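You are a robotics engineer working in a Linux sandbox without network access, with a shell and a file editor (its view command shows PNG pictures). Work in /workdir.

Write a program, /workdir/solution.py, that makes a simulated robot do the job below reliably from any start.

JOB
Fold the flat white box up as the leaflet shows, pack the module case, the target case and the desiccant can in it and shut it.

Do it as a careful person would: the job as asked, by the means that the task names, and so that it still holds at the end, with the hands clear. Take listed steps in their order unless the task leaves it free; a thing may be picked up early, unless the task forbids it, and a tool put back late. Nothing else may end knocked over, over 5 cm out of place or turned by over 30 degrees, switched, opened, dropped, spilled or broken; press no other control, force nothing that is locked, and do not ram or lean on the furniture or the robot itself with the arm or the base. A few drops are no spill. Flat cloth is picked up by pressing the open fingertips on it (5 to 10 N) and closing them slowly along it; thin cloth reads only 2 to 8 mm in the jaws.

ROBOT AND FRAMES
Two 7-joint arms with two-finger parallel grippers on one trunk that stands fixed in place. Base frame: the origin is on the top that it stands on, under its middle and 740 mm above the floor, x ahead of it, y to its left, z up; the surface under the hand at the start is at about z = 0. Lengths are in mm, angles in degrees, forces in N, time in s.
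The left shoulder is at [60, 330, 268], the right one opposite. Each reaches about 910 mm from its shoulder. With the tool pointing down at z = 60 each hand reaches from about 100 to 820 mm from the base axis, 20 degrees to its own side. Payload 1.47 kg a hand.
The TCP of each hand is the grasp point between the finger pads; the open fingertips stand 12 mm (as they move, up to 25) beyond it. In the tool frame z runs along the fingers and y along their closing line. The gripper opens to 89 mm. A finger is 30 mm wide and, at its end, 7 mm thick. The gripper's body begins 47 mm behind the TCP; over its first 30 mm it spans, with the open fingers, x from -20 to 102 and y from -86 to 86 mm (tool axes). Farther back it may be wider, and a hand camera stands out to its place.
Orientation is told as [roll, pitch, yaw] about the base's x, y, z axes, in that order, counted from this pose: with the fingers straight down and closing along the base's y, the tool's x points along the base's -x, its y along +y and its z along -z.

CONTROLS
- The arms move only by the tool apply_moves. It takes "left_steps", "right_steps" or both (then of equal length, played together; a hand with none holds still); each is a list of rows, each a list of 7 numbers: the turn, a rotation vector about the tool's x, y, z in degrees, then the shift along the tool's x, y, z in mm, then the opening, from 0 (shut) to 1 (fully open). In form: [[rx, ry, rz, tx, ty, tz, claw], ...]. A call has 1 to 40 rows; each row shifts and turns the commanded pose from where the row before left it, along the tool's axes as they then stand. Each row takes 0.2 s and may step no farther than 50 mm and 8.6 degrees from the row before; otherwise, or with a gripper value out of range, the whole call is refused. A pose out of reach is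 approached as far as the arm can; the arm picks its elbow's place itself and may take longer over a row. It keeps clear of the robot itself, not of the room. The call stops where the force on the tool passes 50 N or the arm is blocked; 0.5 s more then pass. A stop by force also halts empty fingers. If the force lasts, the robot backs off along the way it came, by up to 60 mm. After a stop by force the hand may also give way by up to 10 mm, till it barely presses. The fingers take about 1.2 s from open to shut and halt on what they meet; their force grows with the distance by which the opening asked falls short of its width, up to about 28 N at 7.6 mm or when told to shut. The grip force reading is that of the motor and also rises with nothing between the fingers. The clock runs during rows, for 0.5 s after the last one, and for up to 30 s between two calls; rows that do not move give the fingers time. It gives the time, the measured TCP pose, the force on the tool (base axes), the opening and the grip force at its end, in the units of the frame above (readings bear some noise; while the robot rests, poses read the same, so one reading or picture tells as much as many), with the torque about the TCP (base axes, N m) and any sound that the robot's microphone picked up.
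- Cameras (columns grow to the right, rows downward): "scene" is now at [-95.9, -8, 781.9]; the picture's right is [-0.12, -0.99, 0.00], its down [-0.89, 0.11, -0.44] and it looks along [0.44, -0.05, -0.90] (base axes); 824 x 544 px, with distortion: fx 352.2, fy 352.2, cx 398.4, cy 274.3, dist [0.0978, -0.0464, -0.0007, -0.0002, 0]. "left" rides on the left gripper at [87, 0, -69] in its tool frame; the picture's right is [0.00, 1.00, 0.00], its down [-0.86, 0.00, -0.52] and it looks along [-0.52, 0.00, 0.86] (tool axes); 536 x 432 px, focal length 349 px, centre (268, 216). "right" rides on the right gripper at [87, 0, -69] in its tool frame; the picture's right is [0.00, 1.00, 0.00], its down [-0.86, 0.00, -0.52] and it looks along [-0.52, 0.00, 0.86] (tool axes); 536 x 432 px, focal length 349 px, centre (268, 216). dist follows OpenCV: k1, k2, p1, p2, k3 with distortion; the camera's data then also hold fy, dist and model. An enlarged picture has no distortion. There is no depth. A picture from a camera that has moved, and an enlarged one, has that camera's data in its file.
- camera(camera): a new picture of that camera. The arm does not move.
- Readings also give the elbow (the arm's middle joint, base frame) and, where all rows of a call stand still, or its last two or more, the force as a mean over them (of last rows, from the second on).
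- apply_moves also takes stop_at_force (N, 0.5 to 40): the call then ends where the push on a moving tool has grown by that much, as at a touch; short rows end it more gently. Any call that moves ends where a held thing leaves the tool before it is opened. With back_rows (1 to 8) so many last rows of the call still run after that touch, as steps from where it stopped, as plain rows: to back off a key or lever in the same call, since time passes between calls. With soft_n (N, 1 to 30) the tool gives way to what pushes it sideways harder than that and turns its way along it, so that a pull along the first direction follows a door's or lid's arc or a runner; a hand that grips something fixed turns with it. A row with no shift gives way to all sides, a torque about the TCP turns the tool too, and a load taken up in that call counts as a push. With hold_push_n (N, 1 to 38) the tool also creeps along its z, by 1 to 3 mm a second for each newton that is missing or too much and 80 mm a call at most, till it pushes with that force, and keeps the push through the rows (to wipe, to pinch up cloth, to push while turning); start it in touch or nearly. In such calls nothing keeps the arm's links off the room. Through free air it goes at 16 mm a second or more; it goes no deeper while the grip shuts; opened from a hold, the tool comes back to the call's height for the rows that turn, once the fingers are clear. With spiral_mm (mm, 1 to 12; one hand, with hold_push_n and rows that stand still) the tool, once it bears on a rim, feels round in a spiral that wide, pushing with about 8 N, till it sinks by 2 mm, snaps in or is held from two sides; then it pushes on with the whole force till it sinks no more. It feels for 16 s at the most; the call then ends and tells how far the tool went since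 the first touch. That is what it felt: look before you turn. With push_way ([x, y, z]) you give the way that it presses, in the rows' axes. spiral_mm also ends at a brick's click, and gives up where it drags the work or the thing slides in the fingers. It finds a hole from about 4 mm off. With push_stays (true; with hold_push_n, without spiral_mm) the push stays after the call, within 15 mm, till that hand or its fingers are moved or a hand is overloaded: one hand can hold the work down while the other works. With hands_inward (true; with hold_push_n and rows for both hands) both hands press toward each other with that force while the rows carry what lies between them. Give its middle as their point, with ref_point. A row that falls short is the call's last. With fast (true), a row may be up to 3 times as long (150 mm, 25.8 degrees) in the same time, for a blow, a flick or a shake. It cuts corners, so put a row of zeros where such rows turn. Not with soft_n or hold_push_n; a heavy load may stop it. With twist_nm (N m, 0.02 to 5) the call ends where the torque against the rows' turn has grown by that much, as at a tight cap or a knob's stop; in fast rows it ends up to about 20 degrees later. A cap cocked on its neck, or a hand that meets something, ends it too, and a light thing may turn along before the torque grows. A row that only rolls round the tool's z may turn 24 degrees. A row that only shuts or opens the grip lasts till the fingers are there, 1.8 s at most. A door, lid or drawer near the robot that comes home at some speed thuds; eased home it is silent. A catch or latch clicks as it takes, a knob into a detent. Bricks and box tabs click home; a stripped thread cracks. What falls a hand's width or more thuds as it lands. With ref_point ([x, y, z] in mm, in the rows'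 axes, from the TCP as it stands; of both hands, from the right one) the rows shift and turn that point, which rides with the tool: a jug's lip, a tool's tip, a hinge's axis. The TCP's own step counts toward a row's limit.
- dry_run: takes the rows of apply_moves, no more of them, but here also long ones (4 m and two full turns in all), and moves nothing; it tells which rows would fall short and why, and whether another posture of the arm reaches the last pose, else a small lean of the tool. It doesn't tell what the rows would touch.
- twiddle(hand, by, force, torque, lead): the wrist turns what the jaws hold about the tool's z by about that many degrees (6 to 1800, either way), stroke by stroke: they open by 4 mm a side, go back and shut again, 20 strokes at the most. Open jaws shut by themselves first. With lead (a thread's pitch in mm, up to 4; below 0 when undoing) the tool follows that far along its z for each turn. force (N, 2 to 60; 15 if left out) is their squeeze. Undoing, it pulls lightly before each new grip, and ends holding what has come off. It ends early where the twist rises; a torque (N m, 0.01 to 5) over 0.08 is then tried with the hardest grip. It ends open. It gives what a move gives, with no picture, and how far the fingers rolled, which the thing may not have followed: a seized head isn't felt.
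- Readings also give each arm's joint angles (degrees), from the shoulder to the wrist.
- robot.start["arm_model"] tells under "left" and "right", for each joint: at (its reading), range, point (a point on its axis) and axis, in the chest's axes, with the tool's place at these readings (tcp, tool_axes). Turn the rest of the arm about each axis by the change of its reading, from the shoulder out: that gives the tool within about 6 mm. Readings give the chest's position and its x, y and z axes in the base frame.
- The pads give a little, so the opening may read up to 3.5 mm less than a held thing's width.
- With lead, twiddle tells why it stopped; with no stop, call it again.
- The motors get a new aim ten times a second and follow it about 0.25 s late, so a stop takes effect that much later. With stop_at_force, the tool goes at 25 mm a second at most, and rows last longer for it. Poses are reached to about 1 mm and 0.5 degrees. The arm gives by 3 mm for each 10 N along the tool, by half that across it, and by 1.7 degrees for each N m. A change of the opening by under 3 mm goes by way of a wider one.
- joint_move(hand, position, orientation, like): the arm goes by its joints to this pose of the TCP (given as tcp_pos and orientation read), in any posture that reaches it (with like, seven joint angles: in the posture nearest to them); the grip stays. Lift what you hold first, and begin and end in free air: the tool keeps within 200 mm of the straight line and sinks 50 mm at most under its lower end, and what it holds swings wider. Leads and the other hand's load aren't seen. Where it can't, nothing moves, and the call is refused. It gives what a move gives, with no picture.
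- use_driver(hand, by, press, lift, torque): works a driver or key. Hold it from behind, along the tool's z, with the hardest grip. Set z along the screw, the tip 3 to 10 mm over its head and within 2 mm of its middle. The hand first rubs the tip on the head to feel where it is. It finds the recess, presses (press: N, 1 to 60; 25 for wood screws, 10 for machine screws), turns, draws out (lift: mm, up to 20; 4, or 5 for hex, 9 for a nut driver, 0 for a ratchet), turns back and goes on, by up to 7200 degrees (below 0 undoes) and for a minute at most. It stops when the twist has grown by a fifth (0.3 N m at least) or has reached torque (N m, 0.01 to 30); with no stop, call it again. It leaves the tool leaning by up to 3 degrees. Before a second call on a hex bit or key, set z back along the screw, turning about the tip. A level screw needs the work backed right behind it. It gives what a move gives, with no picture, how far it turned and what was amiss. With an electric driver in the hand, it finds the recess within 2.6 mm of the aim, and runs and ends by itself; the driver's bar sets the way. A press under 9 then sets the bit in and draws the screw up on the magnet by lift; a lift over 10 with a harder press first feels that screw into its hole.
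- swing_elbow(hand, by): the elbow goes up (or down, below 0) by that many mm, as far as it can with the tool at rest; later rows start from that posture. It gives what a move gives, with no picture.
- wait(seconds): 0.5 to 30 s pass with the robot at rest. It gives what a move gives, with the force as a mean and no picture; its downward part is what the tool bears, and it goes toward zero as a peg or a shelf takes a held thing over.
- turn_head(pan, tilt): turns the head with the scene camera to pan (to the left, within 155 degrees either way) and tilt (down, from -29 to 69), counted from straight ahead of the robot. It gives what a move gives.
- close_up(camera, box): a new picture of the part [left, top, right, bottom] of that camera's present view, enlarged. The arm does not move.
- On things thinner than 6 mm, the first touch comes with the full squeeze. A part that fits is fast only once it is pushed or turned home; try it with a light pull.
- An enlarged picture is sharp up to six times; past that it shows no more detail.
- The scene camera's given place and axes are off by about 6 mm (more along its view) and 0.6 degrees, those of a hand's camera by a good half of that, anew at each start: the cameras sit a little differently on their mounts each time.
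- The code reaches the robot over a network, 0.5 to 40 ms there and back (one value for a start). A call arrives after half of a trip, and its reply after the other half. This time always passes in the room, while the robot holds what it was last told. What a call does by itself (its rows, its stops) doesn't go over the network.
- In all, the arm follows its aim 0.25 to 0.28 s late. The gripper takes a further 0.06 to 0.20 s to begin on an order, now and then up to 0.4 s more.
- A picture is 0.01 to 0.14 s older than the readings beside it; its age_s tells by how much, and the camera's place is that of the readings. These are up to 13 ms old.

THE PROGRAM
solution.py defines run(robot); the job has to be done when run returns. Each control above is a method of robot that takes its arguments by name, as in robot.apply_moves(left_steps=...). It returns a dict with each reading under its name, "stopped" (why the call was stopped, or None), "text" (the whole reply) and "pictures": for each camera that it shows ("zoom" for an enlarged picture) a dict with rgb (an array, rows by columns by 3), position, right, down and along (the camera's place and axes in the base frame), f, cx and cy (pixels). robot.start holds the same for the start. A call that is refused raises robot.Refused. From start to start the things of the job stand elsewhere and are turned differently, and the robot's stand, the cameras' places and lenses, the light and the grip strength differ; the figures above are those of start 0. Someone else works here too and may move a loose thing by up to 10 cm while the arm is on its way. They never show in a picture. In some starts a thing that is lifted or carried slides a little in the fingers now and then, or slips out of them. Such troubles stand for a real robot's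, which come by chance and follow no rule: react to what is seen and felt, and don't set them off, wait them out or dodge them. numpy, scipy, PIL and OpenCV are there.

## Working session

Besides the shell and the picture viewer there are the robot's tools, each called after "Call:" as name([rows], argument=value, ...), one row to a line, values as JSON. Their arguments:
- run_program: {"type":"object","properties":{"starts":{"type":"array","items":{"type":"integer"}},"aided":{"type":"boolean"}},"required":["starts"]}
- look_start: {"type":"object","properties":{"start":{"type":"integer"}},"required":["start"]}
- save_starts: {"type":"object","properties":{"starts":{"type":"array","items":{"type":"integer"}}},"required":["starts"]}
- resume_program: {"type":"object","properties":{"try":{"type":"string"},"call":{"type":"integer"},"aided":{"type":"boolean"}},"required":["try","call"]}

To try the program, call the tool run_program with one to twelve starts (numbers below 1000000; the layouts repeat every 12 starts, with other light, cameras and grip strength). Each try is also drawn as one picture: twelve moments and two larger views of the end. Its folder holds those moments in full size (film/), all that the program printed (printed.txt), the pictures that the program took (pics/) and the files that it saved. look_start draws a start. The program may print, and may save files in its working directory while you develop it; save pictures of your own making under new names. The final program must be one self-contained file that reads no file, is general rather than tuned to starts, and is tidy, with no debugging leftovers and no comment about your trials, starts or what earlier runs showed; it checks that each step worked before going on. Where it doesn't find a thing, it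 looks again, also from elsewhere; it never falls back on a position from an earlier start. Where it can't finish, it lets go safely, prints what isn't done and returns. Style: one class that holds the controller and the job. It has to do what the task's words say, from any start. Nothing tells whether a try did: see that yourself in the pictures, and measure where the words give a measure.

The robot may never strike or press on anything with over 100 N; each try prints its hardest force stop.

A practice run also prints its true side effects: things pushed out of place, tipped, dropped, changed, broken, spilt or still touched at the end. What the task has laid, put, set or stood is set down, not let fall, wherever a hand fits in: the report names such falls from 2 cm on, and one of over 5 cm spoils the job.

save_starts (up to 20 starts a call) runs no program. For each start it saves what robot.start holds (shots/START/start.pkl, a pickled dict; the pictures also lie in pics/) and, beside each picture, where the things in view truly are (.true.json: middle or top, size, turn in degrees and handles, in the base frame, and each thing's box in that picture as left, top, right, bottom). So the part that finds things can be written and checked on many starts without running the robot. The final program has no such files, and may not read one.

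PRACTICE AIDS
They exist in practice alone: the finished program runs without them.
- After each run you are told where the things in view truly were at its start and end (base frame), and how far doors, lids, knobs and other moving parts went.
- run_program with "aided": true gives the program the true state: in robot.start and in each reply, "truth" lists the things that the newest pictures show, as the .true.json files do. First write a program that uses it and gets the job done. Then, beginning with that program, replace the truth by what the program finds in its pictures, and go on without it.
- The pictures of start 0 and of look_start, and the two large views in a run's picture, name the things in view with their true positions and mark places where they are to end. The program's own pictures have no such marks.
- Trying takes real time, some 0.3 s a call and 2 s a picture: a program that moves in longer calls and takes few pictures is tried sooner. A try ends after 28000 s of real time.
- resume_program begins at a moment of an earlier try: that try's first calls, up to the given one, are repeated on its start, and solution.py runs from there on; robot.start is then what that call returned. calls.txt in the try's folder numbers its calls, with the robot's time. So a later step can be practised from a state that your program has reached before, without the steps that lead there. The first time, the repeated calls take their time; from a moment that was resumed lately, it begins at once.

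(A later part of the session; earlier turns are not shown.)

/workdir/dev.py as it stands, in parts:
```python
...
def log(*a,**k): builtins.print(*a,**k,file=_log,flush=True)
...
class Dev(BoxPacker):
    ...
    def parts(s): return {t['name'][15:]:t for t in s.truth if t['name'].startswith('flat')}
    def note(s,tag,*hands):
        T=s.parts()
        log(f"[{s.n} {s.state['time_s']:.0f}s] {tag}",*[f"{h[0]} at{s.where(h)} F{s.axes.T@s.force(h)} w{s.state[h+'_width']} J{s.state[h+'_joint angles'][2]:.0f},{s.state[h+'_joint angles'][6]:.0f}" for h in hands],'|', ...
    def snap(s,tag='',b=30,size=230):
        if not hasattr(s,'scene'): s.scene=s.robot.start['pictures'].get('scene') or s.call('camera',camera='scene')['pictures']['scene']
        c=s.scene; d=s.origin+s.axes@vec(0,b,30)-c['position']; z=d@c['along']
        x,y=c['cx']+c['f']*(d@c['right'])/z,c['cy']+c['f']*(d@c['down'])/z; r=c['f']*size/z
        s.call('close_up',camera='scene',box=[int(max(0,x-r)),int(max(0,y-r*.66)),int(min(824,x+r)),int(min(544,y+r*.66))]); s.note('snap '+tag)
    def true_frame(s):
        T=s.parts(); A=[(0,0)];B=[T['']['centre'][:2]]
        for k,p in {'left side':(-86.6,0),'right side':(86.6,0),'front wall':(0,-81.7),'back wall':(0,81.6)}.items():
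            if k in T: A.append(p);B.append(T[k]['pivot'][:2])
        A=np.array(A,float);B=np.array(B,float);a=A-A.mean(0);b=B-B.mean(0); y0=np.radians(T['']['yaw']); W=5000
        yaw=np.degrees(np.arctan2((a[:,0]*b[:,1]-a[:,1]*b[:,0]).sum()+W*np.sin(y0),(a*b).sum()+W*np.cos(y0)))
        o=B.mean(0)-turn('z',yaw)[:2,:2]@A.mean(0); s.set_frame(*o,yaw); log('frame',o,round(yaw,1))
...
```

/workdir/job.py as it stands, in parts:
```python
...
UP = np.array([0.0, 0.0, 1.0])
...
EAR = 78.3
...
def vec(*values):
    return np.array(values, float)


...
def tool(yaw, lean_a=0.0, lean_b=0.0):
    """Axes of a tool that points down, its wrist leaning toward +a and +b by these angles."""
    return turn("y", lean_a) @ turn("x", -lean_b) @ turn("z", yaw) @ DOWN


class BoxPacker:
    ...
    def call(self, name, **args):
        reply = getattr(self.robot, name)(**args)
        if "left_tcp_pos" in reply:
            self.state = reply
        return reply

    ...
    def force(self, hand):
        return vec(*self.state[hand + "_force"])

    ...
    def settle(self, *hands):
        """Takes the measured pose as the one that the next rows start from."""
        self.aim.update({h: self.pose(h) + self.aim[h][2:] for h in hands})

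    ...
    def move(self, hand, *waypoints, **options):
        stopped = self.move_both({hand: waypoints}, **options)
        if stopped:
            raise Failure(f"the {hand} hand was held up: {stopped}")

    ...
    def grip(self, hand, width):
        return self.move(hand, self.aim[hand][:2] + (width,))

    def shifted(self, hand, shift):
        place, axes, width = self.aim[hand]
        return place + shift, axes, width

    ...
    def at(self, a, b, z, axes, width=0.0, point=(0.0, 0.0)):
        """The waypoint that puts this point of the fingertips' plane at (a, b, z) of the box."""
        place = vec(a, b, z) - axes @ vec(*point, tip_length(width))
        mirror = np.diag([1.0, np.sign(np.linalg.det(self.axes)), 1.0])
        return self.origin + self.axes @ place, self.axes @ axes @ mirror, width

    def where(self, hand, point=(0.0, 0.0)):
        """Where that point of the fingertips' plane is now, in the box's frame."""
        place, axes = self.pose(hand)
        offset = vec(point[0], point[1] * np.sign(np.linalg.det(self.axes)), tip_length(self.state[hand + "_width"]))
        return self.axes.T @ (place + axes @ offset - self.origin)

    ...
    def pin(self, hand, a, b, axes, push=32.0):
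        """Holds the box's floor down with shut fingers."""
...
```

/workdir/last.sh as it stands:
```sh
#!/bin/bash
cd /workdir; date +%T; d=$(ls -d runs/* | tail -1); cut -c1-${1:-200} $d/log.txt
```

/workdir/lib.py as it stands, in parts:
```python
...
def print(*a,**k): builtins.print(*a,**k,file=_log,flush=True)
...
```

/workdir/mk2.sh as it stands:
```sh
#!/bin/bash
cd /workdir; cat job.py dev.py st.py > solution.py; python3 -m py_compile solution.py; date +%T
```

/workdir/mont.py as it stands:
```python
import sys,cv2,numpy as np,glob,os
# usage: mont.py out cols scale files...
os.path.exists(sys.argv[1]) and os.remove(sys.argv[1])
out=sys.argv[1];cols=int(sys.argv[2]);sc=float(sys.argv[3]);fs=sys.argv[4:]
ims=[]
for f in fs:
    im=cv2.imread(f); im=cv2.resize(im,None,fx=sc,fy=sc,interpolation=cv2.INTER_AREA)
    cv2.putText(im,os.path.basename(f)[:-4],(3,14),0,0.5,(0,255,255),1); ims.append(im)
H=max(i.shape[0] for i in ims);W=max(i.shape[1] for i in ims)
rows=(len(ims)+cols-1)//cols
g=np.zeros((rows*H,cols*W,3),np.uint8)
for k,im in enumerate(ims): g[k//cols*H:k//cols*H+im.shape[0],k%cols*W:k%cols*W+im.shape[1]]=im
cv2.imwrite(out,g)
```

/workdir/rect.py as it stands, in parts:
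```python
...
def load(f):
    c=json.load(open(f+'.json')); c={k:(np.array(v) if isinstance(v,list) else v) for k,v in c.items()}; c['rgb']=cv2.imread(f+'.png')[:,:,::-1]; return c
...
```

Call:
resume_program(try="034_start5", call=130, aided=true)

```text
start 5: the program ran to its end; ended at 335 s after 20 calls; force stops 0; side effects: none; picture: runs/035_start5/film.png
truly, at the start (base frame, mm): flat white box middle [151.0, 62.0, 2.0], turned 4.0 degrees; module case middle [413.0, -608.0, 10.0], turned -53.0 degrees; flat white box inside top [151.0, 63.0, 3.0], turned 4.0 degrees; target case middle [367.0, -454.0, 11.0], turned -54.0 degrees; desiccant can middle [248.0, -412.0, 16.0], turned 45.0 degrees; leaflet middle [507.0, 48.0, 133.0], turned -96.0 degrees; flat white box right front ear middle [264.0, -33.0, 2.0], turned to 0.0 degrees (shut 90.0, open 0.0); flat white box right side middle [257.0, 69.0, 2.0], turned to 0.0 degrees (shut 90.0, open 0.0); flat white box inner wall middle [162.0, -85.0, 2.0], turned to 0.0 degrees (shut 90.0, open 0.0); flat white box wall top middle [160.0, -62.0, 2.0], turned to 0.0 degrees (shut 90.0, open 0.0); flat white box front wall middle [158.0, -39.0, 2.0], turned to -0.0 degrees (shut 90.0, open 0.0); hex key middle [499.0, -352.0, 1.0], turned -78.0 degrees; flat white box right back ear middle [249.0, 170.0, 2.0], turned to 0.0 degrees (shut 90.0, open 0.0); test socket middle [182.0, -979.0, 6.0], turned -84.0 degrees; test socket middle [100.0, -979.0, 6.0], turned -95.0 degrees; hex key middle [259.0, -412.0, 2.0], turned -104.0 degrees
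truly, at the end (base frame, mm): flat white box middle [251.0, 9.0, 2.0], turned 0.0 degrees; module case middle [413.0, -608.0, 10.0], turned -53.0 degrees; flat white box inside top [251.0, 11.0, 3.0], turned 0.0 degrees; target case middle [367.0, -454.0, 11.0], turned -54.0 degrees; desiccant can middle [248.0, -412.0, 16.0], turned 45.0 degrees; flat white box back wall middle [252.0, 110.0, 2.0], turned to 0.0 degrees (shut 90.0, open 0.0); flat white box left back ear middle [183.0, 92.0, 25.0], turned to 77.9 degrees (shut 90.0, open 0.0); flat white box right back ear middle [321.0, 93.0, 24.0], turned to 73.4 degrees (shut 90.0, open 0.0); flat white box lid middle [252.0, 206.0, 2.0], turned to -0.1 degrees (shut 90.0, open 0.0); flat white box left side middle [161.0, 9.0, 21.0], turned to 79.5 degrees (shut 90.0, open 0.0); flat white box right side middle [341.0, 8.0, 21.0], turned to 79.6 degrees (shut 90.0, open 0.0); flat white box left lid wing middle [156.0, 209.0, 2.0], turned to 0.0 degrees (shut 90.0, open 0.0); flat white box right lid wing middle [349.0, 208.0, 2.0], turned to 0.0 degrees (shut 90.0, open 0.0); flat white box inner wall middle [251.0, -76.0, 49.0], turned to 31.9 degrees (shut 90.0, open 0.0); flat white box right front ear middle [317.0, -72.0, 25.0], turned to 84.8 degrees (shut 90.0, open 0.0); flat white box left front ear middle [184.0, -73.0, 25.0], turned to 80.1 degrees (shut 90.0, open 0.0)
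truly, parts that move: flat white box right front ear turns from 90 (shut) to 0 (open) degrees: 0 at the start, 0 to 125.8 on the way, 84.8 at the end; flat white box right side turns from 90 (shut) to 0 (open) degrees: 0 at the start, 0 to 92.3 on the way, 79.6 at the end; flat white box inner wall turns from 90 (shut) to 0 (open) degrees: 0 at the start, 0 to 60.9 on the way, 31.9 at the end; flat white box wall top turns from 90 (shut) to 0 (open) degrees: 0 at the start, 0 to 109.9 on the way, 62.4 at the end; flat white box front wall turns from 90 (shut) to 0 (open) degrees: -0 at the start, -0.2 to 96.5 on the way, 54.7 at the end; flat white box right back ear turns from 90 (shut) to 0 (open) degrees: 0 at the start, 0 to 78.1 on the way, 73.4 at the end; flat white box back wall turns from 90 (shut) to 0 (open) degrees: 0.2 at the start, 0 to 0.3 on the way, 0 at the end; flat white box left back ear turns from 90 (shut) to 0 (open) degrees: 83.6 at the start, 77.9 to 84.3 on the way, 77.9 at the end
```

```bash
cd /workdir && ./last.sh 220; ls runs/035*/pics
```

```text
15:14:29
[132 310s] snap  | LS=90 RS=90 LF=87 RF=87 LB=84 RB=77 FW=54 WT=50 IW=23 [251, 11, 2] 0.0 0
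frame [251.4  11.4] -0.3
[133 311s] half r at[  -0.1 -134.8   56.4] F[ 0.2 -0.4 -1. ] w32.8 J-9,10 | LS=92 RS=92 LF=88 RF=88 LB=84 RB=77 FW=54 WT=50 IW=23 [251, 11, 2] 0.0 0
[134 314s] in r at[   0.2 -102.3   51.6] F[ 0.5  0.7 -0.5] w32.8 J-15,4 | LS=92 RS=92 LF=88 RF=88 LB=84 RB=78 FW=54 WT=58 IW=23 [251, 11, 2] 0.0 0
[135 316s] in r at[  1.3 -81.8  37.7] F[-0.1 -0.3  0.6] w32.8 J-22,-6 | LS=92 RS=92 LF=89 RF=89 LB=84 RB=78 FW=67 WT=78 IW=29 [251, 11, 2] 0.0 0
[136 318s] in r at[  0.7 -70.9  37.6] F[-1.1 -2.4 -0.1] w33.5 J-22,-6 | LS=92 RS=92 LF=89 RF=89 LB=84 RB=78 FW=83 WT=69 IW=28 [251, 11, 2] 0.0 0
[137 320s] in r at[  0.4 -69.7  31.6] F[-0.2 -0.7  2.6] w33.4 J-3,33 | LS=92 RS=92 LF=89 RF=89 LB=84 RB=78 FW=85 WT=79 IW=33 [251, 11, 2] 0.0 0
[138 321s] in r at[  0.4 -68.4  23.9] F[-2.3 -2.7  3.5] w31.8 J5,56 | LS=92 RS=92 LF=90 RF=90 LB=84 RB=78 FW=88 WT=90 IW=38 [251, 11, 2] 0.0 0
[139 323s] in r at[  1.  -69.6  15.1] F[-0.9 -3.1  7.2] w27.2 J5,55 | LS=92 RS=92 LF=90 RF=90 LB=84 RB=78 FW=90 WT=98 IW=45 [251, 11, 2] 0.0 0
[140 324s] in r at[  1.2 -69.3   7.7] F[ 0.2 -3.7  6.2] w27.7 J5,56 | LS=92 RS=92 LF=90 RF=90 LB=84 RB=78 FW=90 WT=99 IW=51 [251, 11, 2] 0.0 0
[141 326s] closing r at[  1.  -75.5   7.7] F[-0.3  4.1  1.5] w23.2 J5,54 | LS=92 RS=92 LF=90 RF=90 LB=80 RB=74 FW=88 WT=97 IW=60 [251, 8, 2] 0.0 0
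[142 326s] shut r at[  0.9 -75.7   7.7] F[0.3 3.8 1.6] w23.2 J5,54 | LS=92 RS=92 LF=90 RF=90 LB=80 RB=74 FW=88 WT=97 IW=60 [251, 7, 2] 0.0 0
[143 327s] down r at[  1.2 -75.9   7.3] F[-0.3 -0.1  7.2] w23.2 J5,54 | LS=92 RS=92 LF=90 RF=90 LB=80 RB=73 FW=88 WT=96 IW=61 [251, 7, 2] 0.0 0
[145 329s] let go r at[  0.9 -76.4  11. ] F[ 0.  -0.5 -0.8] w59.9 J5,54 | LS=92 RS=92 LF=89 RF=89 LB=80 FW=58 WT=62 IW=32 [251, 7, 2] 0.0 0
[150 335s] snap  | LS=80 RS=80 LF=80 RF=85 LB=78 RB=73 FW=55 IW=32 [251, 9, 2] 0.0 0
174_scene.json
174_scene.png
175_zoom.json
175_zoom.png
188_right.json
188_right.png
190_left.json
190_left.png
194_zoom.json
194_zoom.png
```

```bash
cd /workdir && python3 mont.py pics/m.png 2 1.5 runs/035_start5/pics/188_right.png runs/035_start5/pics/194_zoom.png; cat runs/035_start5/printed.txt | head; python3 - <<'E'
import json
t=json.load(open('/workdir/shots/5/pics/000_scene.true.json')) if False else None
import glob
f=glob.glob('/workdir/shots/7/**/*.true.json',recursive=True); print(f)
for x in json.load(open(f[0]))['things']:
    if 'flat' in x['name']: print(x)
E
```

```text
['/workdir/shots/7/pics/000_scene.true.json', '/workdir/shots/7/pics/000_right.true.json', '/workdir/shots/7/pics/000_left.true.json']
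{'name': 'flat white box', 'centre': [215.0, 29.0, 2.0], 'size': [173.0, 163.0, 3.0], 'yaw': 167.0, 'tilt': 0, 'foot_top_z': [0.0, 3.0], 'box': [291, 346, 428, 482]}
{'name': 'flat white box inside', 'top': [214.0, 27.0, 3.0], 'size': [146.0, 126.0], 'yaw': 167.0}
{'name': 'flat white box left back ear', 'centre': [296.0, -92.0, 2.0], 'handles': [[285.0, -106.0, 2.0]], 'moves': 'turns', 'axis': [-0.98, 0.22, 0.0], 'pivot': [302.0, -70.0, 2.0], 'now': 0.0, 'shut_open': [90.0, 0.0], 'box': [370, 324, 402, 345]}
{'name': 'flat white box left side', 'centre': [318.0, 6.0, 2.0], 'moves': 'turns', 'axis': [-0.22, -0.98, 0.0], 'pivot': [299.0, 10.0, 2.0], 'now': 0.0, 'shut_open': [90.0, 0.0], 'box': [285, 329, 380, 383]}
{'name': 'flat white box left lid wing', 'centre': [266.0, -187.0, 2.0], 'handles': [[272.0, -197.0, 2.0]], 'moves': 'turns', 'axis': [-0.22, -0.98, 0.0], 'pivot': [252.0, -181.0, 2.0], 'now': 0.0, 'shut_open': [90.0, 0.0], 'box': [405, 298, 475, 338]}
{'name': 'flat white box left front ear', 'centre': [340.0, 106.0, 2.0], 'handles': [[336.0, 126.0, 2.0]], 'moves': 'turns', 'axis': [0.98, -0.22, 0.0], 'pivot': [336.0, 82.0, 2.0], 'now': 0.0, 'shut_open': [90.0, 0.0], 'box': [258, 365, 292, 394]}
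{'name': 'flat white box back wall', 'centre': [193.0, -70.0, 2.0], 'moves': 'turns', 'axis': [-0.98, 0.22, 0.0], 'pivot': [197.0, -51.0, 2.0], 'now': -0.0, 'shut_open': [90.0, 0.0], 'box': [381, 337, 451, 434]}
{'name': 'flat white box lid', 'centre': [172.0, -164.0, 2.0], 'moves': 'turns', 'axis': [-0.98, 0.22, 0.0], 'pivot': [189.0, -89.0, 2.0], 'now': 0.0, 'shut_open': [90.0, 0.0], 'box': [403, 306, 531, 421]}
{'name': 'flat white box front wall', 'centre': [237.0, 128.0, 2.0], 'moves': 'turns', 'axis': [0.98, -0.22, 0.0], 'pivot': [233.0, 109.0, 2.0], 'now': -0.0, 'shut_open': [90.0, 0.0], 'box': [267, 384, 331, 495]}
{'name': 'flat white box wall top', 'centre': [242.0, 150.0, 2.0], 'moves': 'turns', 'axis': [0.98, -0.22, 0.0], 'pivot': [241.0, 147.0, 2.0], 'now': 0.0, 'shut_open': [90.0, 0.0], 'box': [263, 395, 305, 494]}
```

View /workdir/pics/m.png

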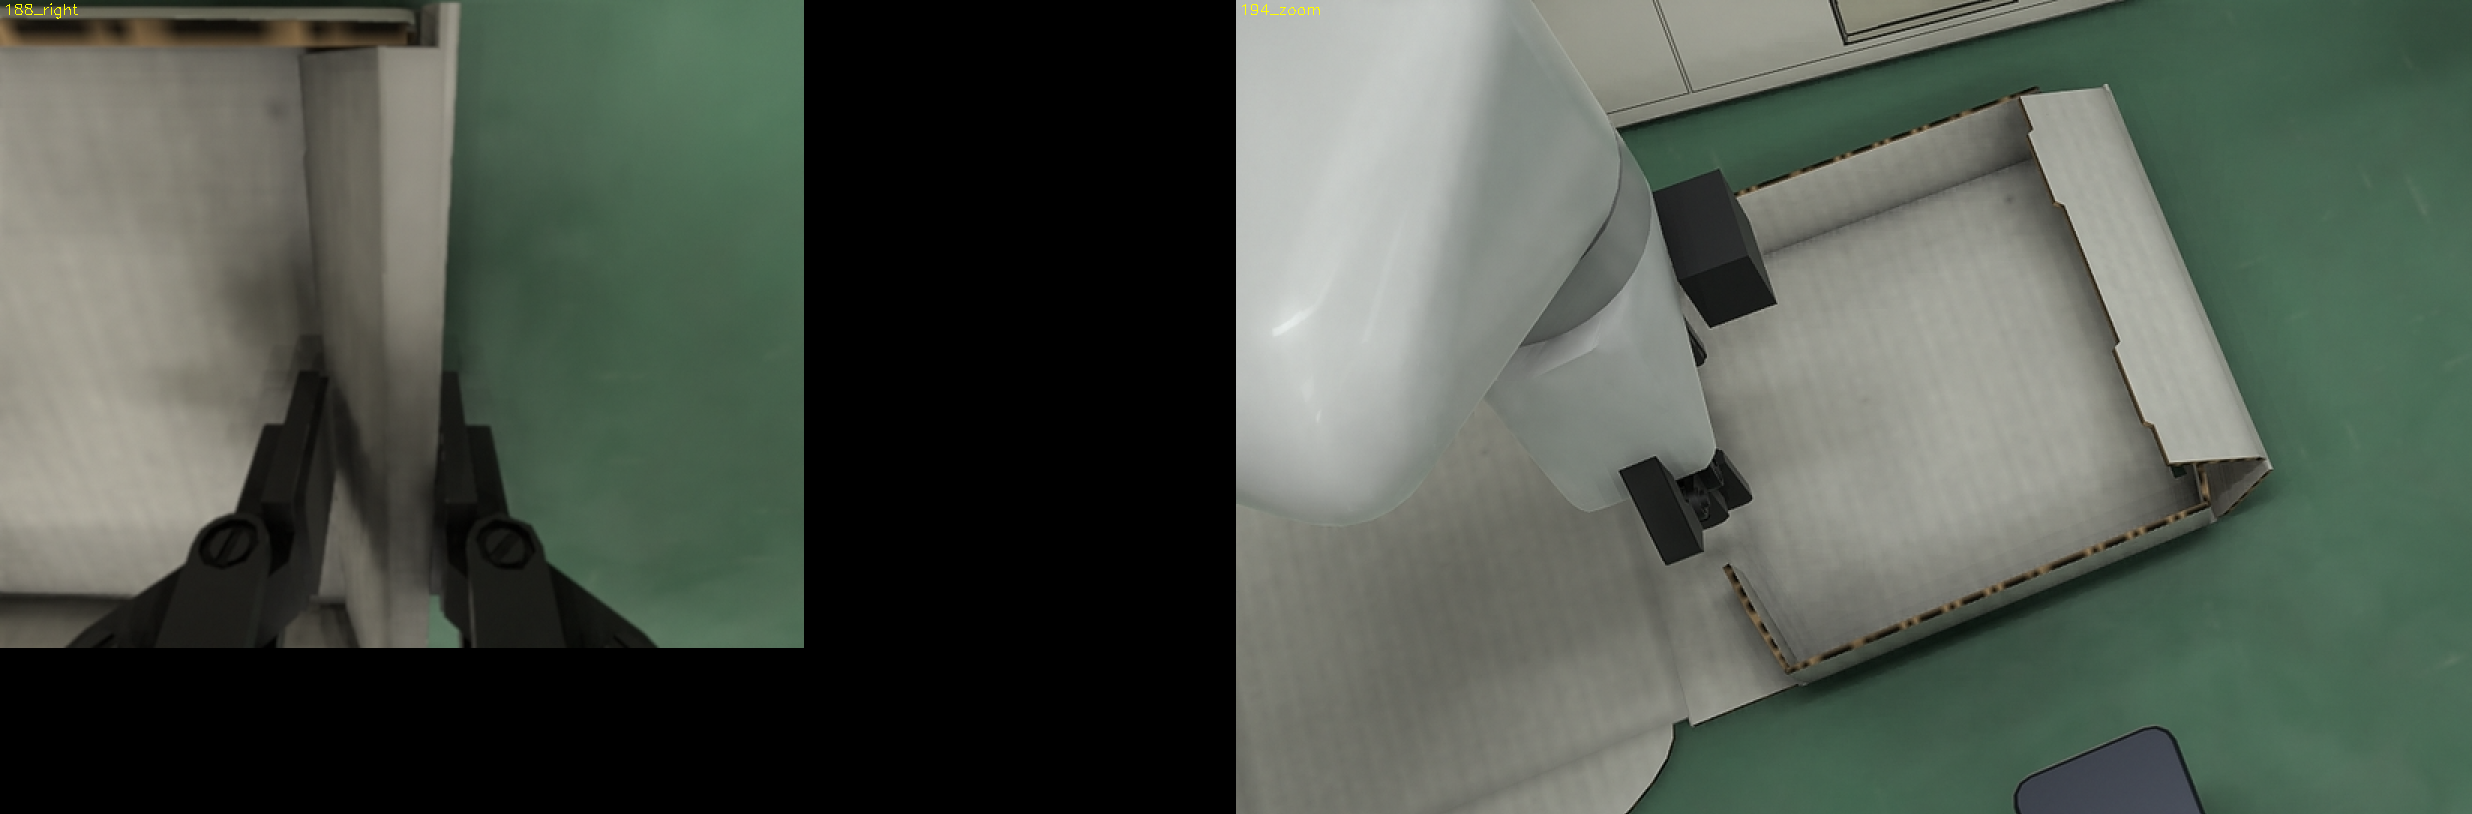

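```bash
cd /workdir && cat > st.py <<'E'
def stage(robot):
    c=Dev(robot,130); c.origin=vec(250,10,0); c.snap(); c.true_frame()
    hand,outer='right',c.outer_pad
    def n(t):
        c.call('wait',seconds=0.5); T=c.parts()
        log(t,c.where(hand),'F',c.force(hand),'M',c.state['right_moment'],'w',c.state['right_width'],c.state['right_finger_force'],'o',c.state['right_orientation'][:2],[T[k]['now'] for k in ('front wall','wall top','inner wall','left side') if k in T],T['']['tilt'])
    c.move(hand, outer(-150, 50, 22, 33), step=15)
    c.move(hand,*[outer(*p) for p in ((-117, 45, 25, 33), (-97, 30, 25, 33), (-85, 31, 25, 33), (-85, 27, 12, 33), (-83, 22, 0, 30), (-83, 12, 0, 28), (-83, 3, 0, 30))], step=3, angle=2.5)
    n('down')
    c.move(hand, outer(-83, 4, 0, 21), step=1.5); n('21')
    c.grip(hand,0); n('shut')
    for lean in (4,8,12):
        w=c.state['right_width']
        c.move(hand, outer(-83, 4.5, lean, w)[:2]+(0,), angle=1.5); n(f'lean{lean}')
    for z in (6,8,10):
        w=c.state['right_width']
        c.move(hand, outer(-83, z, 12, w)[:2]+(0,), angle=1.5); n(f'z{z}')
    w=c.state['right_width']
    c.move(hand, outer(-83, 4, 0, w)[:2]+(0,), angle=1.5); n('upright')
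    c.grip(hand,50); n('open')
E
./mk2.sh
```

```text
15:17:02
```

Call:
resume_program(try="034_start5", call=130, aided=true)

```text
start 5: the program ran to its end; ended at 346 s after 26 calls; force stops 0; side effects: sample box inner is still touched; sample box right back ear is still touched; sample box left back ear is still touched; picture: runs/036_start5/film.png
truly, at the start (base frame, mm): flat white box middle [151.0, 62.0, 2.0], turned 4.0 degrees; module case middle [413.0, -608.0, 10.0], turned -53.0 degrees; flat white box inside top [151.0, 63.0, 3.0], turned 4.0 degrees; target case middle [367.0, -454.0, 11.0], turned -54.0 degrees; desiccant can middle [248.0, -412.0, 16.0], turned 45.0 degrees; leaflet middle [507.0, 48.0, 133.0], turned -96.0 degrees; flat white box right front ear middle [264.0, -33.0, 2.0], turned to 0.0 degrees (shut 90.0, open 0.0); flat white box right side middle [257.0, 69.0, 2.0], turned to 0.0 degrees (shut 90.0, open 0.0); flat white box inner wall middle [162.0, -85.0, 2.0], turned to 0.0 degrees (shut 90.0, open 0.0); flat white box wall top middle [160.0, -62.0, 2.0], turned to 0.0 degrees (shut 90.0, open 0.0); flat white box front wall middle [158.0, -39.0, 2.0], turned to -0.0 degrees (shut 90.0, open 0.0); hex key middle [499.0, -352.0, 1.0], turned -78.0 degrees; flat white box right back ear middle [249.0, 170.0, 2.0], turned to 0.0 degrees (shut 90.0, open 0.0); test socket middle [182.0, -979.0, 6.0], turned -84.0 degrees; test socket middle [100.0, -979.0, 6.0], turned -95.0 degrees; hex key middle [259.0, -412.0, 2.0], turned -104.0 degrees
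truly, at the end (base frame, mm): flat white box middle [251.0, 12.0, 2.0], turned 0.0 degrees; module case middle [413.0, -608.0, 10.0], turned -53.0 degrees; flat white box inside top [251.0, 14.0, 3.0], turned 0.0 degrees; target case middle [367.0, -454.0, 11.0], turned -54.0 degrees; desiccant can middle [248.0, -412.0, 16.0], turned 45.0 degrees; flat white box inner wall middle [251.0, -53.0, 32.0], turned to 59.1 degrees (shut 90.0, open 0.0); flat white box wall top middle [251.0, -72.0, 42.0], turned to 72.6 degrees (shut 90.0, open 0.0); flat white box front wall middle [251.0, -72.0, 21.0], turned to 81.7 degrees (shut 90.0, open 0.0); flat white box back wall middle [252.0, 113.0, 2.0], turned to 0.1 degrees (shut 90.0, open 0.0); flat white box right front ear middle [312.0, -67.0, 20.0], turned to 89.3 degrees (shut 90.0, open 0.0); flat white box left front ear middle [189.0, -66.0, 20.0], turned to 89.3 degrees (shut 90.0, open 0.0); flat white box right back ear middle [316.0, 94.0, 20.0], turned to 78.9 degrees (shut 90.0, open 0.0); flat white box left back ear middle [188.0, 93.0, 20.0], turned to 85.5 degrees (shut 90.0, open 0.0); flat white box right side middle [337.0, 11.0, 21.0], turned to 92.3 degrees (shut 90.0, open 0.0); flat white box left side middle [166.0, 13.0, 21.0], turned to 92.3 degrees (shut 90.0, open 0.0); flat white box lid middle [253.0, 209.0, 2.0], turned to -0.1 degrees (shut 90.0, open 0.0)
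truly, parts that move: flat white box right front ear turns from 90 (shut) to 0 (open) degrees: 0 at the start, 0 to 90 on the way, 89.3 at the end; flat white box right side turns from 90 (shut) to 0 (open) degrees: 0 at the start, 0 to 92.3 on the way, 92.3 at the end; flat white box inner wall turns from 90 (shut) to 0 (open) degrees: 0 at the start, 0 to 90 on the way, 59.1 at the end; flat white box wall top turns from 90 (shut) to 0 (open) degrees: 0 at the start, 0 to 97.8 on the way, 72.6 at the end; flat white box front wall turns from 90 (shut) to 0 (open) degrees: -0 at the start, -0 to 90.6 on the way, 81.7 at the end; flat white box right back ear turns from 90 (shut) to 0 (open) degrees: 0 at the start, 0 to 79.7 on the way, 78.9 at the end; flat white box back wall turns from 90 (shut) to 0 (open) degrees: 0.1 at the start, 0.1 to 2.1 on the way, 0.1 at the end; flat white box left back ear turns from 90 (shut) to 0 (open) degrees: 83.6 at the start, 83.6 to 86.3 on the way, 85.5 at the end
```

```bash
cd /workdir && ./last.sh 220
```

```text
15:19:30
[132 310s] snap  | LS=90 RS=90 LF=87 RF=87 LB=84 RB=77 FW=54 WT=50 IW=23 [251, 11, 2] 0.0 0
frame [251.4  11.4] -0.3
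  <134> stopped in row 40 (right hand): the held thing left the tool; the commanded pose is now the measured one
down [  0.4 -67.4   3.7] F [ 0.6 -0.9  2.7] M [-0.03, -0.01, -0.01] w 31.6 2.2 o [0.1, -0.1] [90.4, 97.7, 45.3, 92.0] 0
21 [  0.1 -71.5   3.1] F [-1.3  2.2  0.7] M [0.15, 0.11, 0.03] w 24.9 7.6 o [-0.4, 0.0] [88.6, 97.8, 58.2, 92.0] 0
shut [ -0.2 -72.    3.9] F [0.4 0.5 1.2] M [0.44, 0.23, 0.04] w 24.0 18.4 o [-0.4, 0.0] [88.3, 95.8, 61.4, 92.0] 0
lean4 [  0.1 -71.9   4.4] F [-0.9 -3.  -1.1] M [-0.2, 0.13, 0.06] w 23.4 16.6 o [-3.3, 0.2] [88.3, 92.9, 65.7, 92.0] 0
lean8 [  0.3 -71.7   6.6] F [ 0.8 -2.8 -0.8] M [-0.14, -0.03, -0.05] w 21.6 16.7 o [-7.8, -0.1] [88.1, 88.6, 72.3, 92.0] 1
lean12 [ -0.1 -72.3   6.8] F [ 0.9  0.9 -0.2] M [0.02, 0.12, -0.05] w 20.1 18.1 o [-12.0, 0.1] [88.1, 84.4, 79.1, 92.0] 1
z6 [  0.1 -72.6   7.2] F [ 0.  -0.5 -0.7] M [-0.03, 0.08, -0.06] w 19.5 17.8 o [-11.9, 0.2] [88.1, 83.4, 80.6, 92.0] 1
z8 [ -0.  -72.6   8.9] F [ 0.1 -0.3 -0.8] M [-0.07, 0.08, -0.11] w 18.9 15.6 o [-11.8, 0.2] [88.2, 81.2, 84.1, 92.0] 2
z10 [  0.1 -73.   10.4] F [-0.3 -1.2 -1.6] M [-0.06, 0.11, -0.05] w 17.9 14.1 o [-11.8, 0.2] [88.3, 79.1, 87.6, 92.0] 2
upright [  0.3 -73.9   5.9] F [-2.2 -2.   7.3] M [0.24, 0.25, 0.1] w 17.4 13.7 o [-0.1, 0.4] [89.0, 77.1, 90.0, 92.0] 0
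open [  0.3 -74.1   8.6] F [-0.4  0.1  0.2] M [0.01, 0.03, 0.01] w 50.6 0.4 o [-0.3, 0.4] [81.7, 72.6, 59.1, 92.3] 0
```

```bash
cd /workdir
cat > st.py <<'E'
def stage(robot):
    c=Dev(robot,130); c.origin=vec(250,10,0); c.snap(); c.true_frame()
    hand,outer='right',c.outer_pad
    def n(t):
        T=c.parts()
        log(t,c.where(hand),'F',c.force(hand),'M',c.state['right_moment'],'w',c.state['right_width'],c.state['right_finger_force'],'o',c.state['right_orientation'][:2],[T[k]['now'] for k in ('front wall','wall top','inner wall','left side') if k in T],T['']['tilt'],T['']['centre'][1])
    c.move(hand, outer(-150, 50, 22, 33), step=15)
    c.move(hand,*[outer(*p) for p in ((-117, 45, 25, 33), (-97, 30, 25, 33), (-85, 31, 25, 33), (-85, 27, 12, 33), (-83, 22, 0, 30), (-83, 12, 0, 28), (-83, 3, 0, 30))], step=3, angle=2.5)
    c.move(hand, outer(-83, 3, 0, 21), step=1.5); n('21')
    c.grip(hand,0); n('shut')
    for k in range(5):
        w=c.state['right_width']
        c.move(hand, outer(-83, 4, 15, w-3)[:2]+(0,), angle=3); n('lean')
        w=c.state['right_width']
        c.move(hand, outer(-83, 4, 0, w)[:2]+(0,), angle=3); n('upright')
        if c.state['right_width']<11: break
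    c.move(hand, c.shifted(hand,-3*UP),step=1); n('press')
    log(c.state['text'])
    c.grip(hand,50); n('open')
E
./mk2.sh
```

```text
15:20:01
```

Call:
resume_program(try="034_start5", call=130, aided=true)

```text
start 5: the program ran to its end; ended at 345 s after 19 calls; force stops 0; side effects: sample box right back ear is still touched; sample box left back ear is still touched; picture: runs/037_start5/film.png
truly, at the start (base frame, mm): flat white box middle [151.0, 62.0, 2.0], turned 4.0 degrees; module case middle [413.0, -608.0, 10.0], turned -53.0 degrees; flat white box inside top [151.0, 63.0, 3.0], turned 4.0 degrees; target case middle [367.0, -454.0, 11.0], turned -54.0 degrees; desiccant can middle [248.0, -412.0, 16.0], turned 45.0 degrees; leaflet middle [507.0, 48.0, 133.0], turned -96.0 degrees; flat white box right front ear middle [264.0, -33.0, 2.0], turned to 0.0 degrees (shut 90.0, open 0.0); flat white box right side middle [257.0, 69.0, 2.0], turned to 0.0 degrees (shut 90.0, open 0.0); flat white box inner wall middle [162.0, -85.0, 2.0], turned to 0.0 degrees (shut 90.0, open 0.0); flat white box wall top middle [160.0, -62.0, 2.0], turned to 0.0 degrees (shut 90.0, open 0.0); flat white box front wall middle [158.0, -39.0, 2.0], turned to -0.0 degrees (shut 90.0, open 0.0); hex key middle [499.0, -352.0, 1.0], turned -78.0 degrees; flat white box right back ear middle [249.0, 170.0, 2.0], turned to 0.0 degrees (shut 90.0, open 0.0); test socket middle [182.0, -979.0, 6.0], turned -84.0 degrees; test socket middle [100.0, -979.0, 6.0], turned -95.0 degrees; hex key middle [259.0, -412.0, 2.0], turned -104.0 degrees
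truly, at the end (base frame, mm): flat white box middle [250.0, 12.0, 2.0], turned -1.0 degrees; module case middle [413.0, -608.0, 10.0], turned -53.0 degrees; flat white box inside top [250.0, 14.0, 3.0], turned -1.0 degrees; target case middle [367.0, -454.0, 11.0], turned -54.0 degrees; desiccant can middle [248.0, -412.0, 16.0], turned 45.0 degrees; flat white box inner wall middle [249.0, -62.0, 23.0], turned to 106.0 degrees (shut 90.0, open 0.0); flat white box front wall middle [249.0, -69.0, 21.0], turned to 89.5 degrees (shut 90.0, open 0.0); flat white box wall top middle [249.0, -66.0, 42.0], turned to 72.5 degrees (shut 90.0, open 0.0); flat white box back wall middle [251.0, 114.0, 2.0], turned to 0.1 degrees (shut 90.0, open 0.0); flat white box right front ear middle [311.0, -67.0, 20.0], turned to 89.5 degrees (shut 90.0, open 0.0); flat white box left front ear middle [188.0, -65.0, 20.0], turned to 89.5 degrees (shut 90.0, open 0.0); flat white box right back ear middle [315.0, 95.0, 20.0], turned to 78.2 degrees (shut 90.0, open 0.0); flat white box left back ear middle [187.0, 93.0, 20.0], turned to 84.3 degrees (shut 90.0, open 0.0); flat white box right side middle [336.0, 12.0, 21.0], turned to 92.3 degrees (shut 90.0, open 0.0); flat white box left side middle [164.0, 13.0, 21.0], turned to 92.3 degrees (shut 90.0, open 0.0); flat white box lid middle [252.0, 210.0, 2.0], turned to -0.0 degrees (shut 90.0, open 0.0)
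truly, parts that move: flat white box right front ear turns from 90 (shut) to 0 (open) degrees: 0 at the start, 0 to 90 on the way, 89.5 at the end; flat white box right side turns from 90 (shut) to 0 (open) degrees: 0 at the start, 0 to 92.3 on the way, 92.3 at the end; flat white box inner wall turns from 90 (shut) to 0 (open) degrees: 0 at the start, 0 to 106 on the way, 106 at the end; flat white box wall top turns from 90 (shut) to 0 (open) degrees: 0 at the start, 0 to 97.9 on the way, 72.5 at the end; flat white box front wall turns from 90 (shut) to 0 (open) degrees: -0 at the start, -0 to 90.6 on the way, 89.5 at the end; flat white box right back ear turns from 90 (shut) to 0 (open) degrees: 0 at the start, 0 to 79.7 on the way, 78.2 at the end; flat white box back wall turns from 90 (shut) to 0 (open) degrees: 0.1 at the start, -0.1 to 0.7 on the way, 0.1 at the end; flat white box left back ear turns from 90 (shut) to 0 (open) degrees: 83.6 at the start, 83.6 to 86.2 on the way, 84.3 at the end
```

```bash
cd /workdir && ./last.sh 220
```

```text
15:22:31
[132 310s] snap  | LS=90 RS=90 LF=87 RF=87 LB=84 RB=77 FW=54 WT=50 IW=23 [251, 11, 2] 0.0 0
frame [251.4  11.4] -0.3
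21 [  0.5 -71.4   3.8] F [-0.2  2.  -0.2] M [0.07, 0.03, 0.0] w 24.7 7.2 o [-0.2, 0.1] [88.6, 97.7, 58.3, 92.0] 0 11.0
shut [  0.1 -72.    3.8] F [1.  1.  0.2] M [0.13, -0.01, 0.05] w 23.5 16.8 o [-0.4, 0.1] [88.3, 93.5, 64.7, 92.0] 0 11.0
lean [  0.4 -72.8   7. ] F [-0.1 -1.5 -0.7] M [-0.14, 0.12, 0.05] w 20.7 15.9 o [-14.8, 0.0] [88.1, 86.8, 75.2, 92.0] 1 11.0
upright [  0.4 -72.4   7.3] F [-2.1 -3.7  5.2] M [0.42, -0.12, 0.02] w 20.4 14.8 o [-0.6, 0.2] [88.5, 85.7, 76.6, 92.0] 0 12.0
lean [  0.4 -73.4   8.7] F [-0.3 -1.7  7.7] M [-0.15, 0.3, 0.06] w 16.8 14.8 o [-14.8, 0.1] [88.3, 78.0, 89.4, 92.0] 0 13.0
upright [  0.6 -73.6   7.9] F [ 1.3 -3.4  4.8] M [0.1, -0.1, -0.01] w 16.8 15.4 o [-0.6, 0.2] [88.8, 76.8, 90.8, 92.0] 0 13.0
lean [  0.7 -73.8   7.9] F [0.2 6.1 3.2] M [-0.37, 0.18, -0.14] w 16.8 14.4 o [-14.5, 0.3] [88.4, 75.3, 93.3, 92.0] 0 12.0
upright [  0.6 -74.5   7.6] F [ 1.5 -2.5  5.3] M [0.25, 0.02, 0.02] w 16.0 14.5 o [-0.5, 0.4] [88.8, 75.2, 93.8, 92.0] 0 12.0
lean [  0.6 -73.8   7.1] F [-0.8  5.9  6.1] M [-0.4, -0.22, -0.23] w 16.8 15.4 o [-14.4, 0.2] [88.4, 74.5, 94.2, 92.0] 0 12.0
upright [  0.4 -74.6   7.5] F [-0.6 -1.8  5.3] M [0.12, -0.18, -0.12] w 15.4 13.2 o [-0.5, 0.4] [88.6, 74.8, 94.9, 92.2] 0 12.0
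lean [ -0.2 -74.5   7.3] F [-2.3  4.8  7. ] M [-0.54, 0.24, 0.06] w 16.3 19.8 o [-14.1, 0.0] [88.5, 72.6, 96.4, 92.2] 0 12.0
upright [ -0.3 -75.6   7. ] F [-1.6 -3.3  8.4] M [0.27, 0.15, 0.1] w 15.3 20.4 o [-0.7, 0.2] [88.9, 73.8, 96.6, 92.2] 0 12.0
press [ -0.2 -76.2   6.9] F [-1.4 -6.4 13.8] M [0.03, -0.03, 0.0] w 13.8 20.1 o [-0.1, 0.2] [89.5, 70.8, 101.8, 92.3] 0 12.0
time_s: 342.3
left_tcp_pos: [251.8, 92.3, 43.0]
left_orientation: [0.2, 0.0, -90.5]
left_force: [0.1, -0.2, 4.2]
left_still pressing with: 5
left_moment: [0.01, 0.04, 0.04]
left_width: 80.3
left_finger_force: 0.8
left_joint angles: [22.4, -9.1, 31.1, 162.3, 10.5, 25.8, 133.3]
left_elbow: [47.6, 305.3, 563.7]
right_tcp_pos: [250.7, -64.8, 32.1]
right_orientation: [-0.1, 0.2, 179.5]
right_force: [-1.4, -6.4, 13.8]
right_moment: [0.03, -0.03, 0.0]
right_width: 13.8
right_finger_force: 20.1
right_joint angles: [45.1, -1.9, 9.3, 158.5, 0.6, 23.1, 54.4]
right_elbow: [84.7, -294.0, 564.3]
right joints allow a turn about the tool's z of: [120.0, -230.0]
chest position: [0.2, -0.1, 268.2]
chest axes: [[1.0, 0.0, 0.0001], [0.0, 1.0, 0.0], [-0.0001, 0.0, 1.0]]
head pan, tilt: [-23.8, 65.1]
open [ -0.8 -77.4   8.4] F [-0.4 -0.9 -0.4] M [0.02, -0.01, 0.02] w 50.5 0.0 o [0.0, 0.1] [89.5, 72.5, 106.0, 92.3] 0 12.0
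```

```bash
cd /workdir
cat > st.py <<'E'
def stage(robot):
    c=Dev(robot,130); c.origin=vec(250,10,0); c.snap(); c.true_frame()
    hand,outer='right',c.outer_pad
    def n(t):
        T=c.parts()
        log(c.n,t,c.where(hand),'F',c.force(hand),'w',c.state['right_width'],c.state['right_finger_force'],'o',c.state['right_orientation'][:2],[T[k]['now'] for k in ('front wall','wall top','inner wall','left side') if k in T],T['']['tilt'],T['']['centre'][1],c.force('left'))
    c.move(hand, outer(-150, 50, 22, 33), step=15)
    c.move(hand,*[outer(*p) for p in ((-117, 45, 25, 33), (-97, 30, 25, 33), (-85, 31, 25, 33), (-85, 27, 12, 33), (-83, 22, 0, 30), (-83, 12, 0, 28), (-83, 4, 0, 30))], step=3, angle=2.5)
    c.move(hand, outer(-83, 4, 0, 21), step=1.5); n('21')
    c.grip(hand,0); n('shut')
    c.grip('left',50); c.move('left',c.shifted('left',20*UP)); c.settle('left'); n('off ears')
    c.pin('left',0,25,tool(180,0,20),30); n('pinned')
    for k in range(6):
        c.move(hand, c.shifted(hand,vec(0,-3,0.7)), step=1); n('pull')
        if c.state['right_width']<11: break
    c.move(hand,c.at(0,-EAR,6,tool(180)),step=3); n('back')
    c.grip(hand,30); n('open')
    c.move(hand,c.at(0,-EAR,50,tool(180),30),step=15); c.grip(hand,0)
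    c.move(hand,c.at(0,-76,50,tool(180)))
    for z in (44,42,40,38,36):
        c.move(hand,c.at(0,-76,z,tool(180)),step=1); n('press')
    c.move(hand,c.at(0,-76,60,tool(180))); n('up')
    c.call('wait',seconds=5); n('later'); c.note('end')
E
./mk2.sh
```

```text
15:23:01
```

Call:
resume_program(try="034_start5", call=130, aided=true)

```text
start 5: the program ran to its end; ended at 356 s after 31 calls; force stops 1, the hardest at 52 N; side effects: sample box is still touched; sample box front is still touched; sample box roll is still touched; sample box inner is still touched; picture: runs/038_start5/film.png
truly, at the start (base frame, mm): flat white box middle [151.0, 62.0, 2.0], turned 4.0 degrees; module case middle [413.0, -608.0, 10.0], turned -53.0 degrees; flat white box inside top [151.0, 63.0, 3.0], turned 4.0 degrees; target case middle [367.0, -454.0, 11.0], turned -54.0 degrees; desiccant can middle [248.0, -412.0, 16.0], turned 45.0 degrees; leaflet middle [507.0, 48.0, 133.0], turned -96.0 degrees; flat white box right front ear middle [264.0, -33.0, 2.0], turned to 0.0 degrees (shut 90.0, open 0.0); flat white box right side middle [257.0, 69.0, 2.0], turned to 0.0 degrees (shut 90.0, open 0.0); flat white box inner wall middle [162.0, -85.0, 2.0], turned to 0.0 degrees (shut 90.0, open 0.0); flat white box wall top middle [160.0, -62.0, 2.0], turned to 0.0 degrees (shut 90.0, open 0.0); flat white box front wall middle [158.0, -39.0, 2.0], turned to -0.0 degrees (shut 90.0, open 0.0); hex key middle [499.0, -352.0, 1.0], turned -78.0 degrees; flat white box right back ear middle [249.0, 170.0, 2.0], turned to 0.0 degrees (shut 90.0, open 0.0); test socket middle [182.0, -979.0, 6.0], turned -84.0 degrees; test socket middle [100.0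, -979.0, 6.0], turned -95.0 degrees; hex key middle [259.0, -412.0, 2.0], turned -104.0 degrees
truly, at the end (base frame, mm): flat white box middle [251.0, 5.0, 18.0], turned -1.0 degrees; module case middle [413.0, -608.0, 10.0], turned -53.0 degrees; flat white box inside top [251.0, 7.0, 19.0], turned -1.0 degrees; target case middle [367.0, -454.0, 11.0], turned -54.0 degrees; desiccant can middle [248.0, -412.0, 16.0], turned 45.0 degrees; flat white box inner wall middle [251.0, -59.0, 76.0], turned to 90.9 degrees (shut 90.0, open 0.0); flat white box wall top middle [251.0, -79.0, 77.0], turned to 20.4 degrees (shut 90.0, open 0.0); flat white box front wall middle [251.0, -77.0, 55.0], turned to 71.5 degrees (shut 90.0, open 0.0); flat white box right front ear middle [317.0, -70.0, 57.0], turned to 85.3 degrees (shut 90.0, open 0.0); flat white box back wall middle [252.0, 104.0, 2.0], turned to 11.8 degrees (shut 90.0, open 0.0); flat white box left front ear middle [185.0, -68.0, 57.0], turned to 85.1 degrees (shut 90.0, open 0.0); flat white box left back ear middle [184.0, 90.0, 24.0], turned to 81.6 degrees (shut 90.0, open 0.0); flat white box right back ear middle [321.0, 91.0, 23.0], turned to 73.9 degrees (shut 90.0, open 0.0); flat white box left side middle [162.0, 9.0, 37.0], turned to 80.3 degrees (shut 90.0, open 0.0); flat white box right side middle [341.0, 8.0, 37.0], turned to 80.3 degrees (shut 90.0, open 0.0); flat white box lid middle [253.0, 200.0, 2.0], turned to 0.3 degrees (shut 90.0, open 0.0)
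truly, parts that move: flat white box right front ear turns from 90 (shut) to 0 (open) degrees: 0 at the start, 0 to 90.2 on the way, 85.3 at the end; flat white box right side turns from 90 (shut) to 0 (open) degrees: 0 at the start, 0 to 92.2 on the way, 80.3 at the end; flat white box inner wall turns from 90 (shut) to 0 (open) degrees: 0 at the start, 0 to 102.6 on the way, 90.9 at the end; flat white box wall top turns from 90 (shut) to 0 (open) degrees: 0 at the start, 0 to 97.8 on the way, 20.4 at the end; flat white box front wall turns from 90 (shut) to 0 (open) degrees: -0 at the start, -0 to 90.6 on the way, 71.5 at the end; flat white box right back ear turns from 90 (shut) to 0 (open) degrees: 0 at the start, 0 to 78.1 on the way, 73.9 at the end; flat white box back wall turns from 90 (shut) to 0 (open) degrees: 0.1 at the start, 0.1 to 11.8 on the way, 11.8 at the end; flat white box left back ear turns from 90 (shut) to 0 (open) degrees: 83.6 at the start, 81.1 to 84.6 on the way, 81.6 at the end
```

```bash
cd /workdir && ./last.sh 220
```

```text
15:25:49
[132 310s] snap  | LS=90 RS=90 LF=87 RF=87 LB=84 RB=77 FW=54 WT=50 IW=23 [251, 11, 2] 0.0 0
frame [251.4  11.4] -0.3
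136 21 [  0.2 -70.7   5.5] F [-0.4  2.9 -0.2] w 39.6 15.4 o [-0.1, 0.4] [83.6, 81.5, 49.4, 92.2] 0 8.0 [-0.8  0.   4.4]
137 shut [  0.3 -70.9   5.5] F [-0.9  4.   0.3] w 39.6 15.2 o [0.0, 0.4] [83.6, 81.3, 49.7, 92.2] 0 8.0 [0.2 0.1 5.3]
139 off ears [  0.2 -71.7   5.1] F [0.4 0.  1.1] w 39.4 14.6 o [0.0, 0.3] [83.5, 80.5, 51.0, 92.1] 0 7.0 [-0.2 -0.3 -0.4]
[143 333s] pin l at[ 0.4 24.7  2.9] F[ 0.3  2.8 29.5] w0.0 J-6,-20 | LS=92 RS=92 LF=89 RF=89 LB=82 RB=74 FW=83 WT=78 IW=55 [251, 7, 1] 0.0 0
[144 335s] pin l at[ 0.5 24.6  2.9] F[-0.5  0.7 29.3] w0.0 J-6,-20 | LS=90 RS=90 LF=89 RF=89 LB=82 RB=74 FW=84 WT=78 IW=56 [251, 7, 1] 0.0 0
144 pinned [  0.1 -72.2   4.3] F [0.9 0.  0.1] w 38.3 17.4 o [-0.1, 0.3] [83.5, 77.6, 55.9, 90.3] 0 7.0 [-0.5  0.7 29.3]
145 pull [  0.5 -72.7   4.8] F [-1.2  4.6 -0.8] w 38.0 16.6 o [-0.3, 0.4] [83.0, 73.9, 60.2, 89.7] 0 7.0 [-1.5  0.8 28.1]
146 pull [  0.6 -73.9   5. ] F [-1.1  7.  -1.2] w 36.3 17.8 o [-0.2, 0.5] [82.2, 62.6, 73.9, 89.3] 0 7.0 [-0.6 -0.3 27.8]
147 pull [  0.6 -74.8   5.9] F [ 0.4 13.7 -5.6] w 35.5 15.9 o [-0.5, 0.5] [82.0, 57.7, 79.4, 89.3] 0 7.0 [ 0.7 -0.9 29. ]
148 pull [  0.9 -76.5   6.9] F [-1.2 14.4 -5.6] w 34.7 17.6 o [-0.6, 0.5] [82.1, 49.4, 88.6, 89.3] 1 5.0 [ 0.3 -2.8 28.5]
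149 pull [  0.4 -78.3   7.7] F [ -0.3  16.  -12.4] w 34.0 17.0 o [-0.7, 0.5] [82.0, 46.5, 91.5, 89.3] 1 3.0 [-0.6 -5.9 29.5]
150 pull [  0.8 -80.    8.1] F [ -0.5  18.3 -11.8] w 33.6 16.3 o [-0.8, 0.5] [82.1, 43.7, 94.4, 89.3] 1 2.0 [ 0.5 -8.3 29.4]
151 back [  0.2 -78.9   4.9] F [ 2.4 -4.5 -5.3] w 32.4 18.1 o [0.3, 0.3] [86.3, 35.4, 102.6, 85.2] 0 2.0 [-0.4 -6.9 29.9]
152 open [  0.1 -78.3   5. ] F [-0.4  1.9 -0.3] w 34.1 7.4 o [0.4, 0.4] [85.8, 46.2, 90.4, 84.9] 0 2.0 [ 0.2 -6.9 29.5]
156 press [ -0.7 -77.4  41.5] F [ 3.7 -0.3 -8.4] w 38.7 18.3 o [0.2, 0.0] [73.8, 27.1, 90.0, 84.0] 8 2.0 [-0.1 -4.4 28.9]
157 press [ -0.7 -77.3  39.3] F [ 2.6 -1.8 -8.8] w 38.7 18.8 o [0.4, 0.0] [75.1, 26.6, 90.1, 83.9] 7 2.0 [-3.9 -4.7 28.5]
158 press [ -0.8 -77.5  37.3] F [ 2.9 -0.4 -9.5] w 38.7 18.9 o [0.3, 0.0] [75.9, 26.2, 90.2, 83.4] 6 2.0 [-3.6 -5.1 28.4]
159 press [ -0.9 -76.2  35.9] F [-1.2 -2.3 -8.7] w 38.7 18.8 o [0.3, 0.0] [78.5, 24.1, 90.2, 81.4] 6 2.0 [-1.6 -3.7 30.2]
160 press [ -0.5 -75.6  34.7] F [-2.3 -1.4 -8. ] w 38.7 18.5 o [0.2, 0.0] [79.6, 23.3, 90.3, 80.8] 5 2.0 [-1.9 -3.8 29.6]
  <161> stopped in row 1 (left hand): the force on the tool passed its limit at 52 N (the readings are from after the stop); the commanded pose is now the measured one
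FAIL the right hand was held up: stopped in row 1 (left hand): the force on the tool passed its limit at 52 N (the readings are from after the stop); the commanded pose is now the measured one
```

```bash
cd /workdir
python3 - <<'E'
s=open('st.py').read()
s=s.replace("(-85, 27, 12, 33), (-83, 22, 0, 30), (-83, 12, 0, 28), (-83, 4, 0, 30))], step=3, angle=2.5)","(-84, 29, 12, 31), (-83, 26, 0, 28))], step=3, angle=2.5); n('a')")
s=s.replace("c.move(hand, outer(-83, 4, 0, 21), step=1.5); n('21')","c.move(hand, outer(-83, 20, 0, 23), outer(-83, 15, 0, 19), outer(-83, 4, 0, 21), step=1.5); n('21')")
open('st.py','w').write(s)
E
./mk2.sh
```

```text
15:27:21
```

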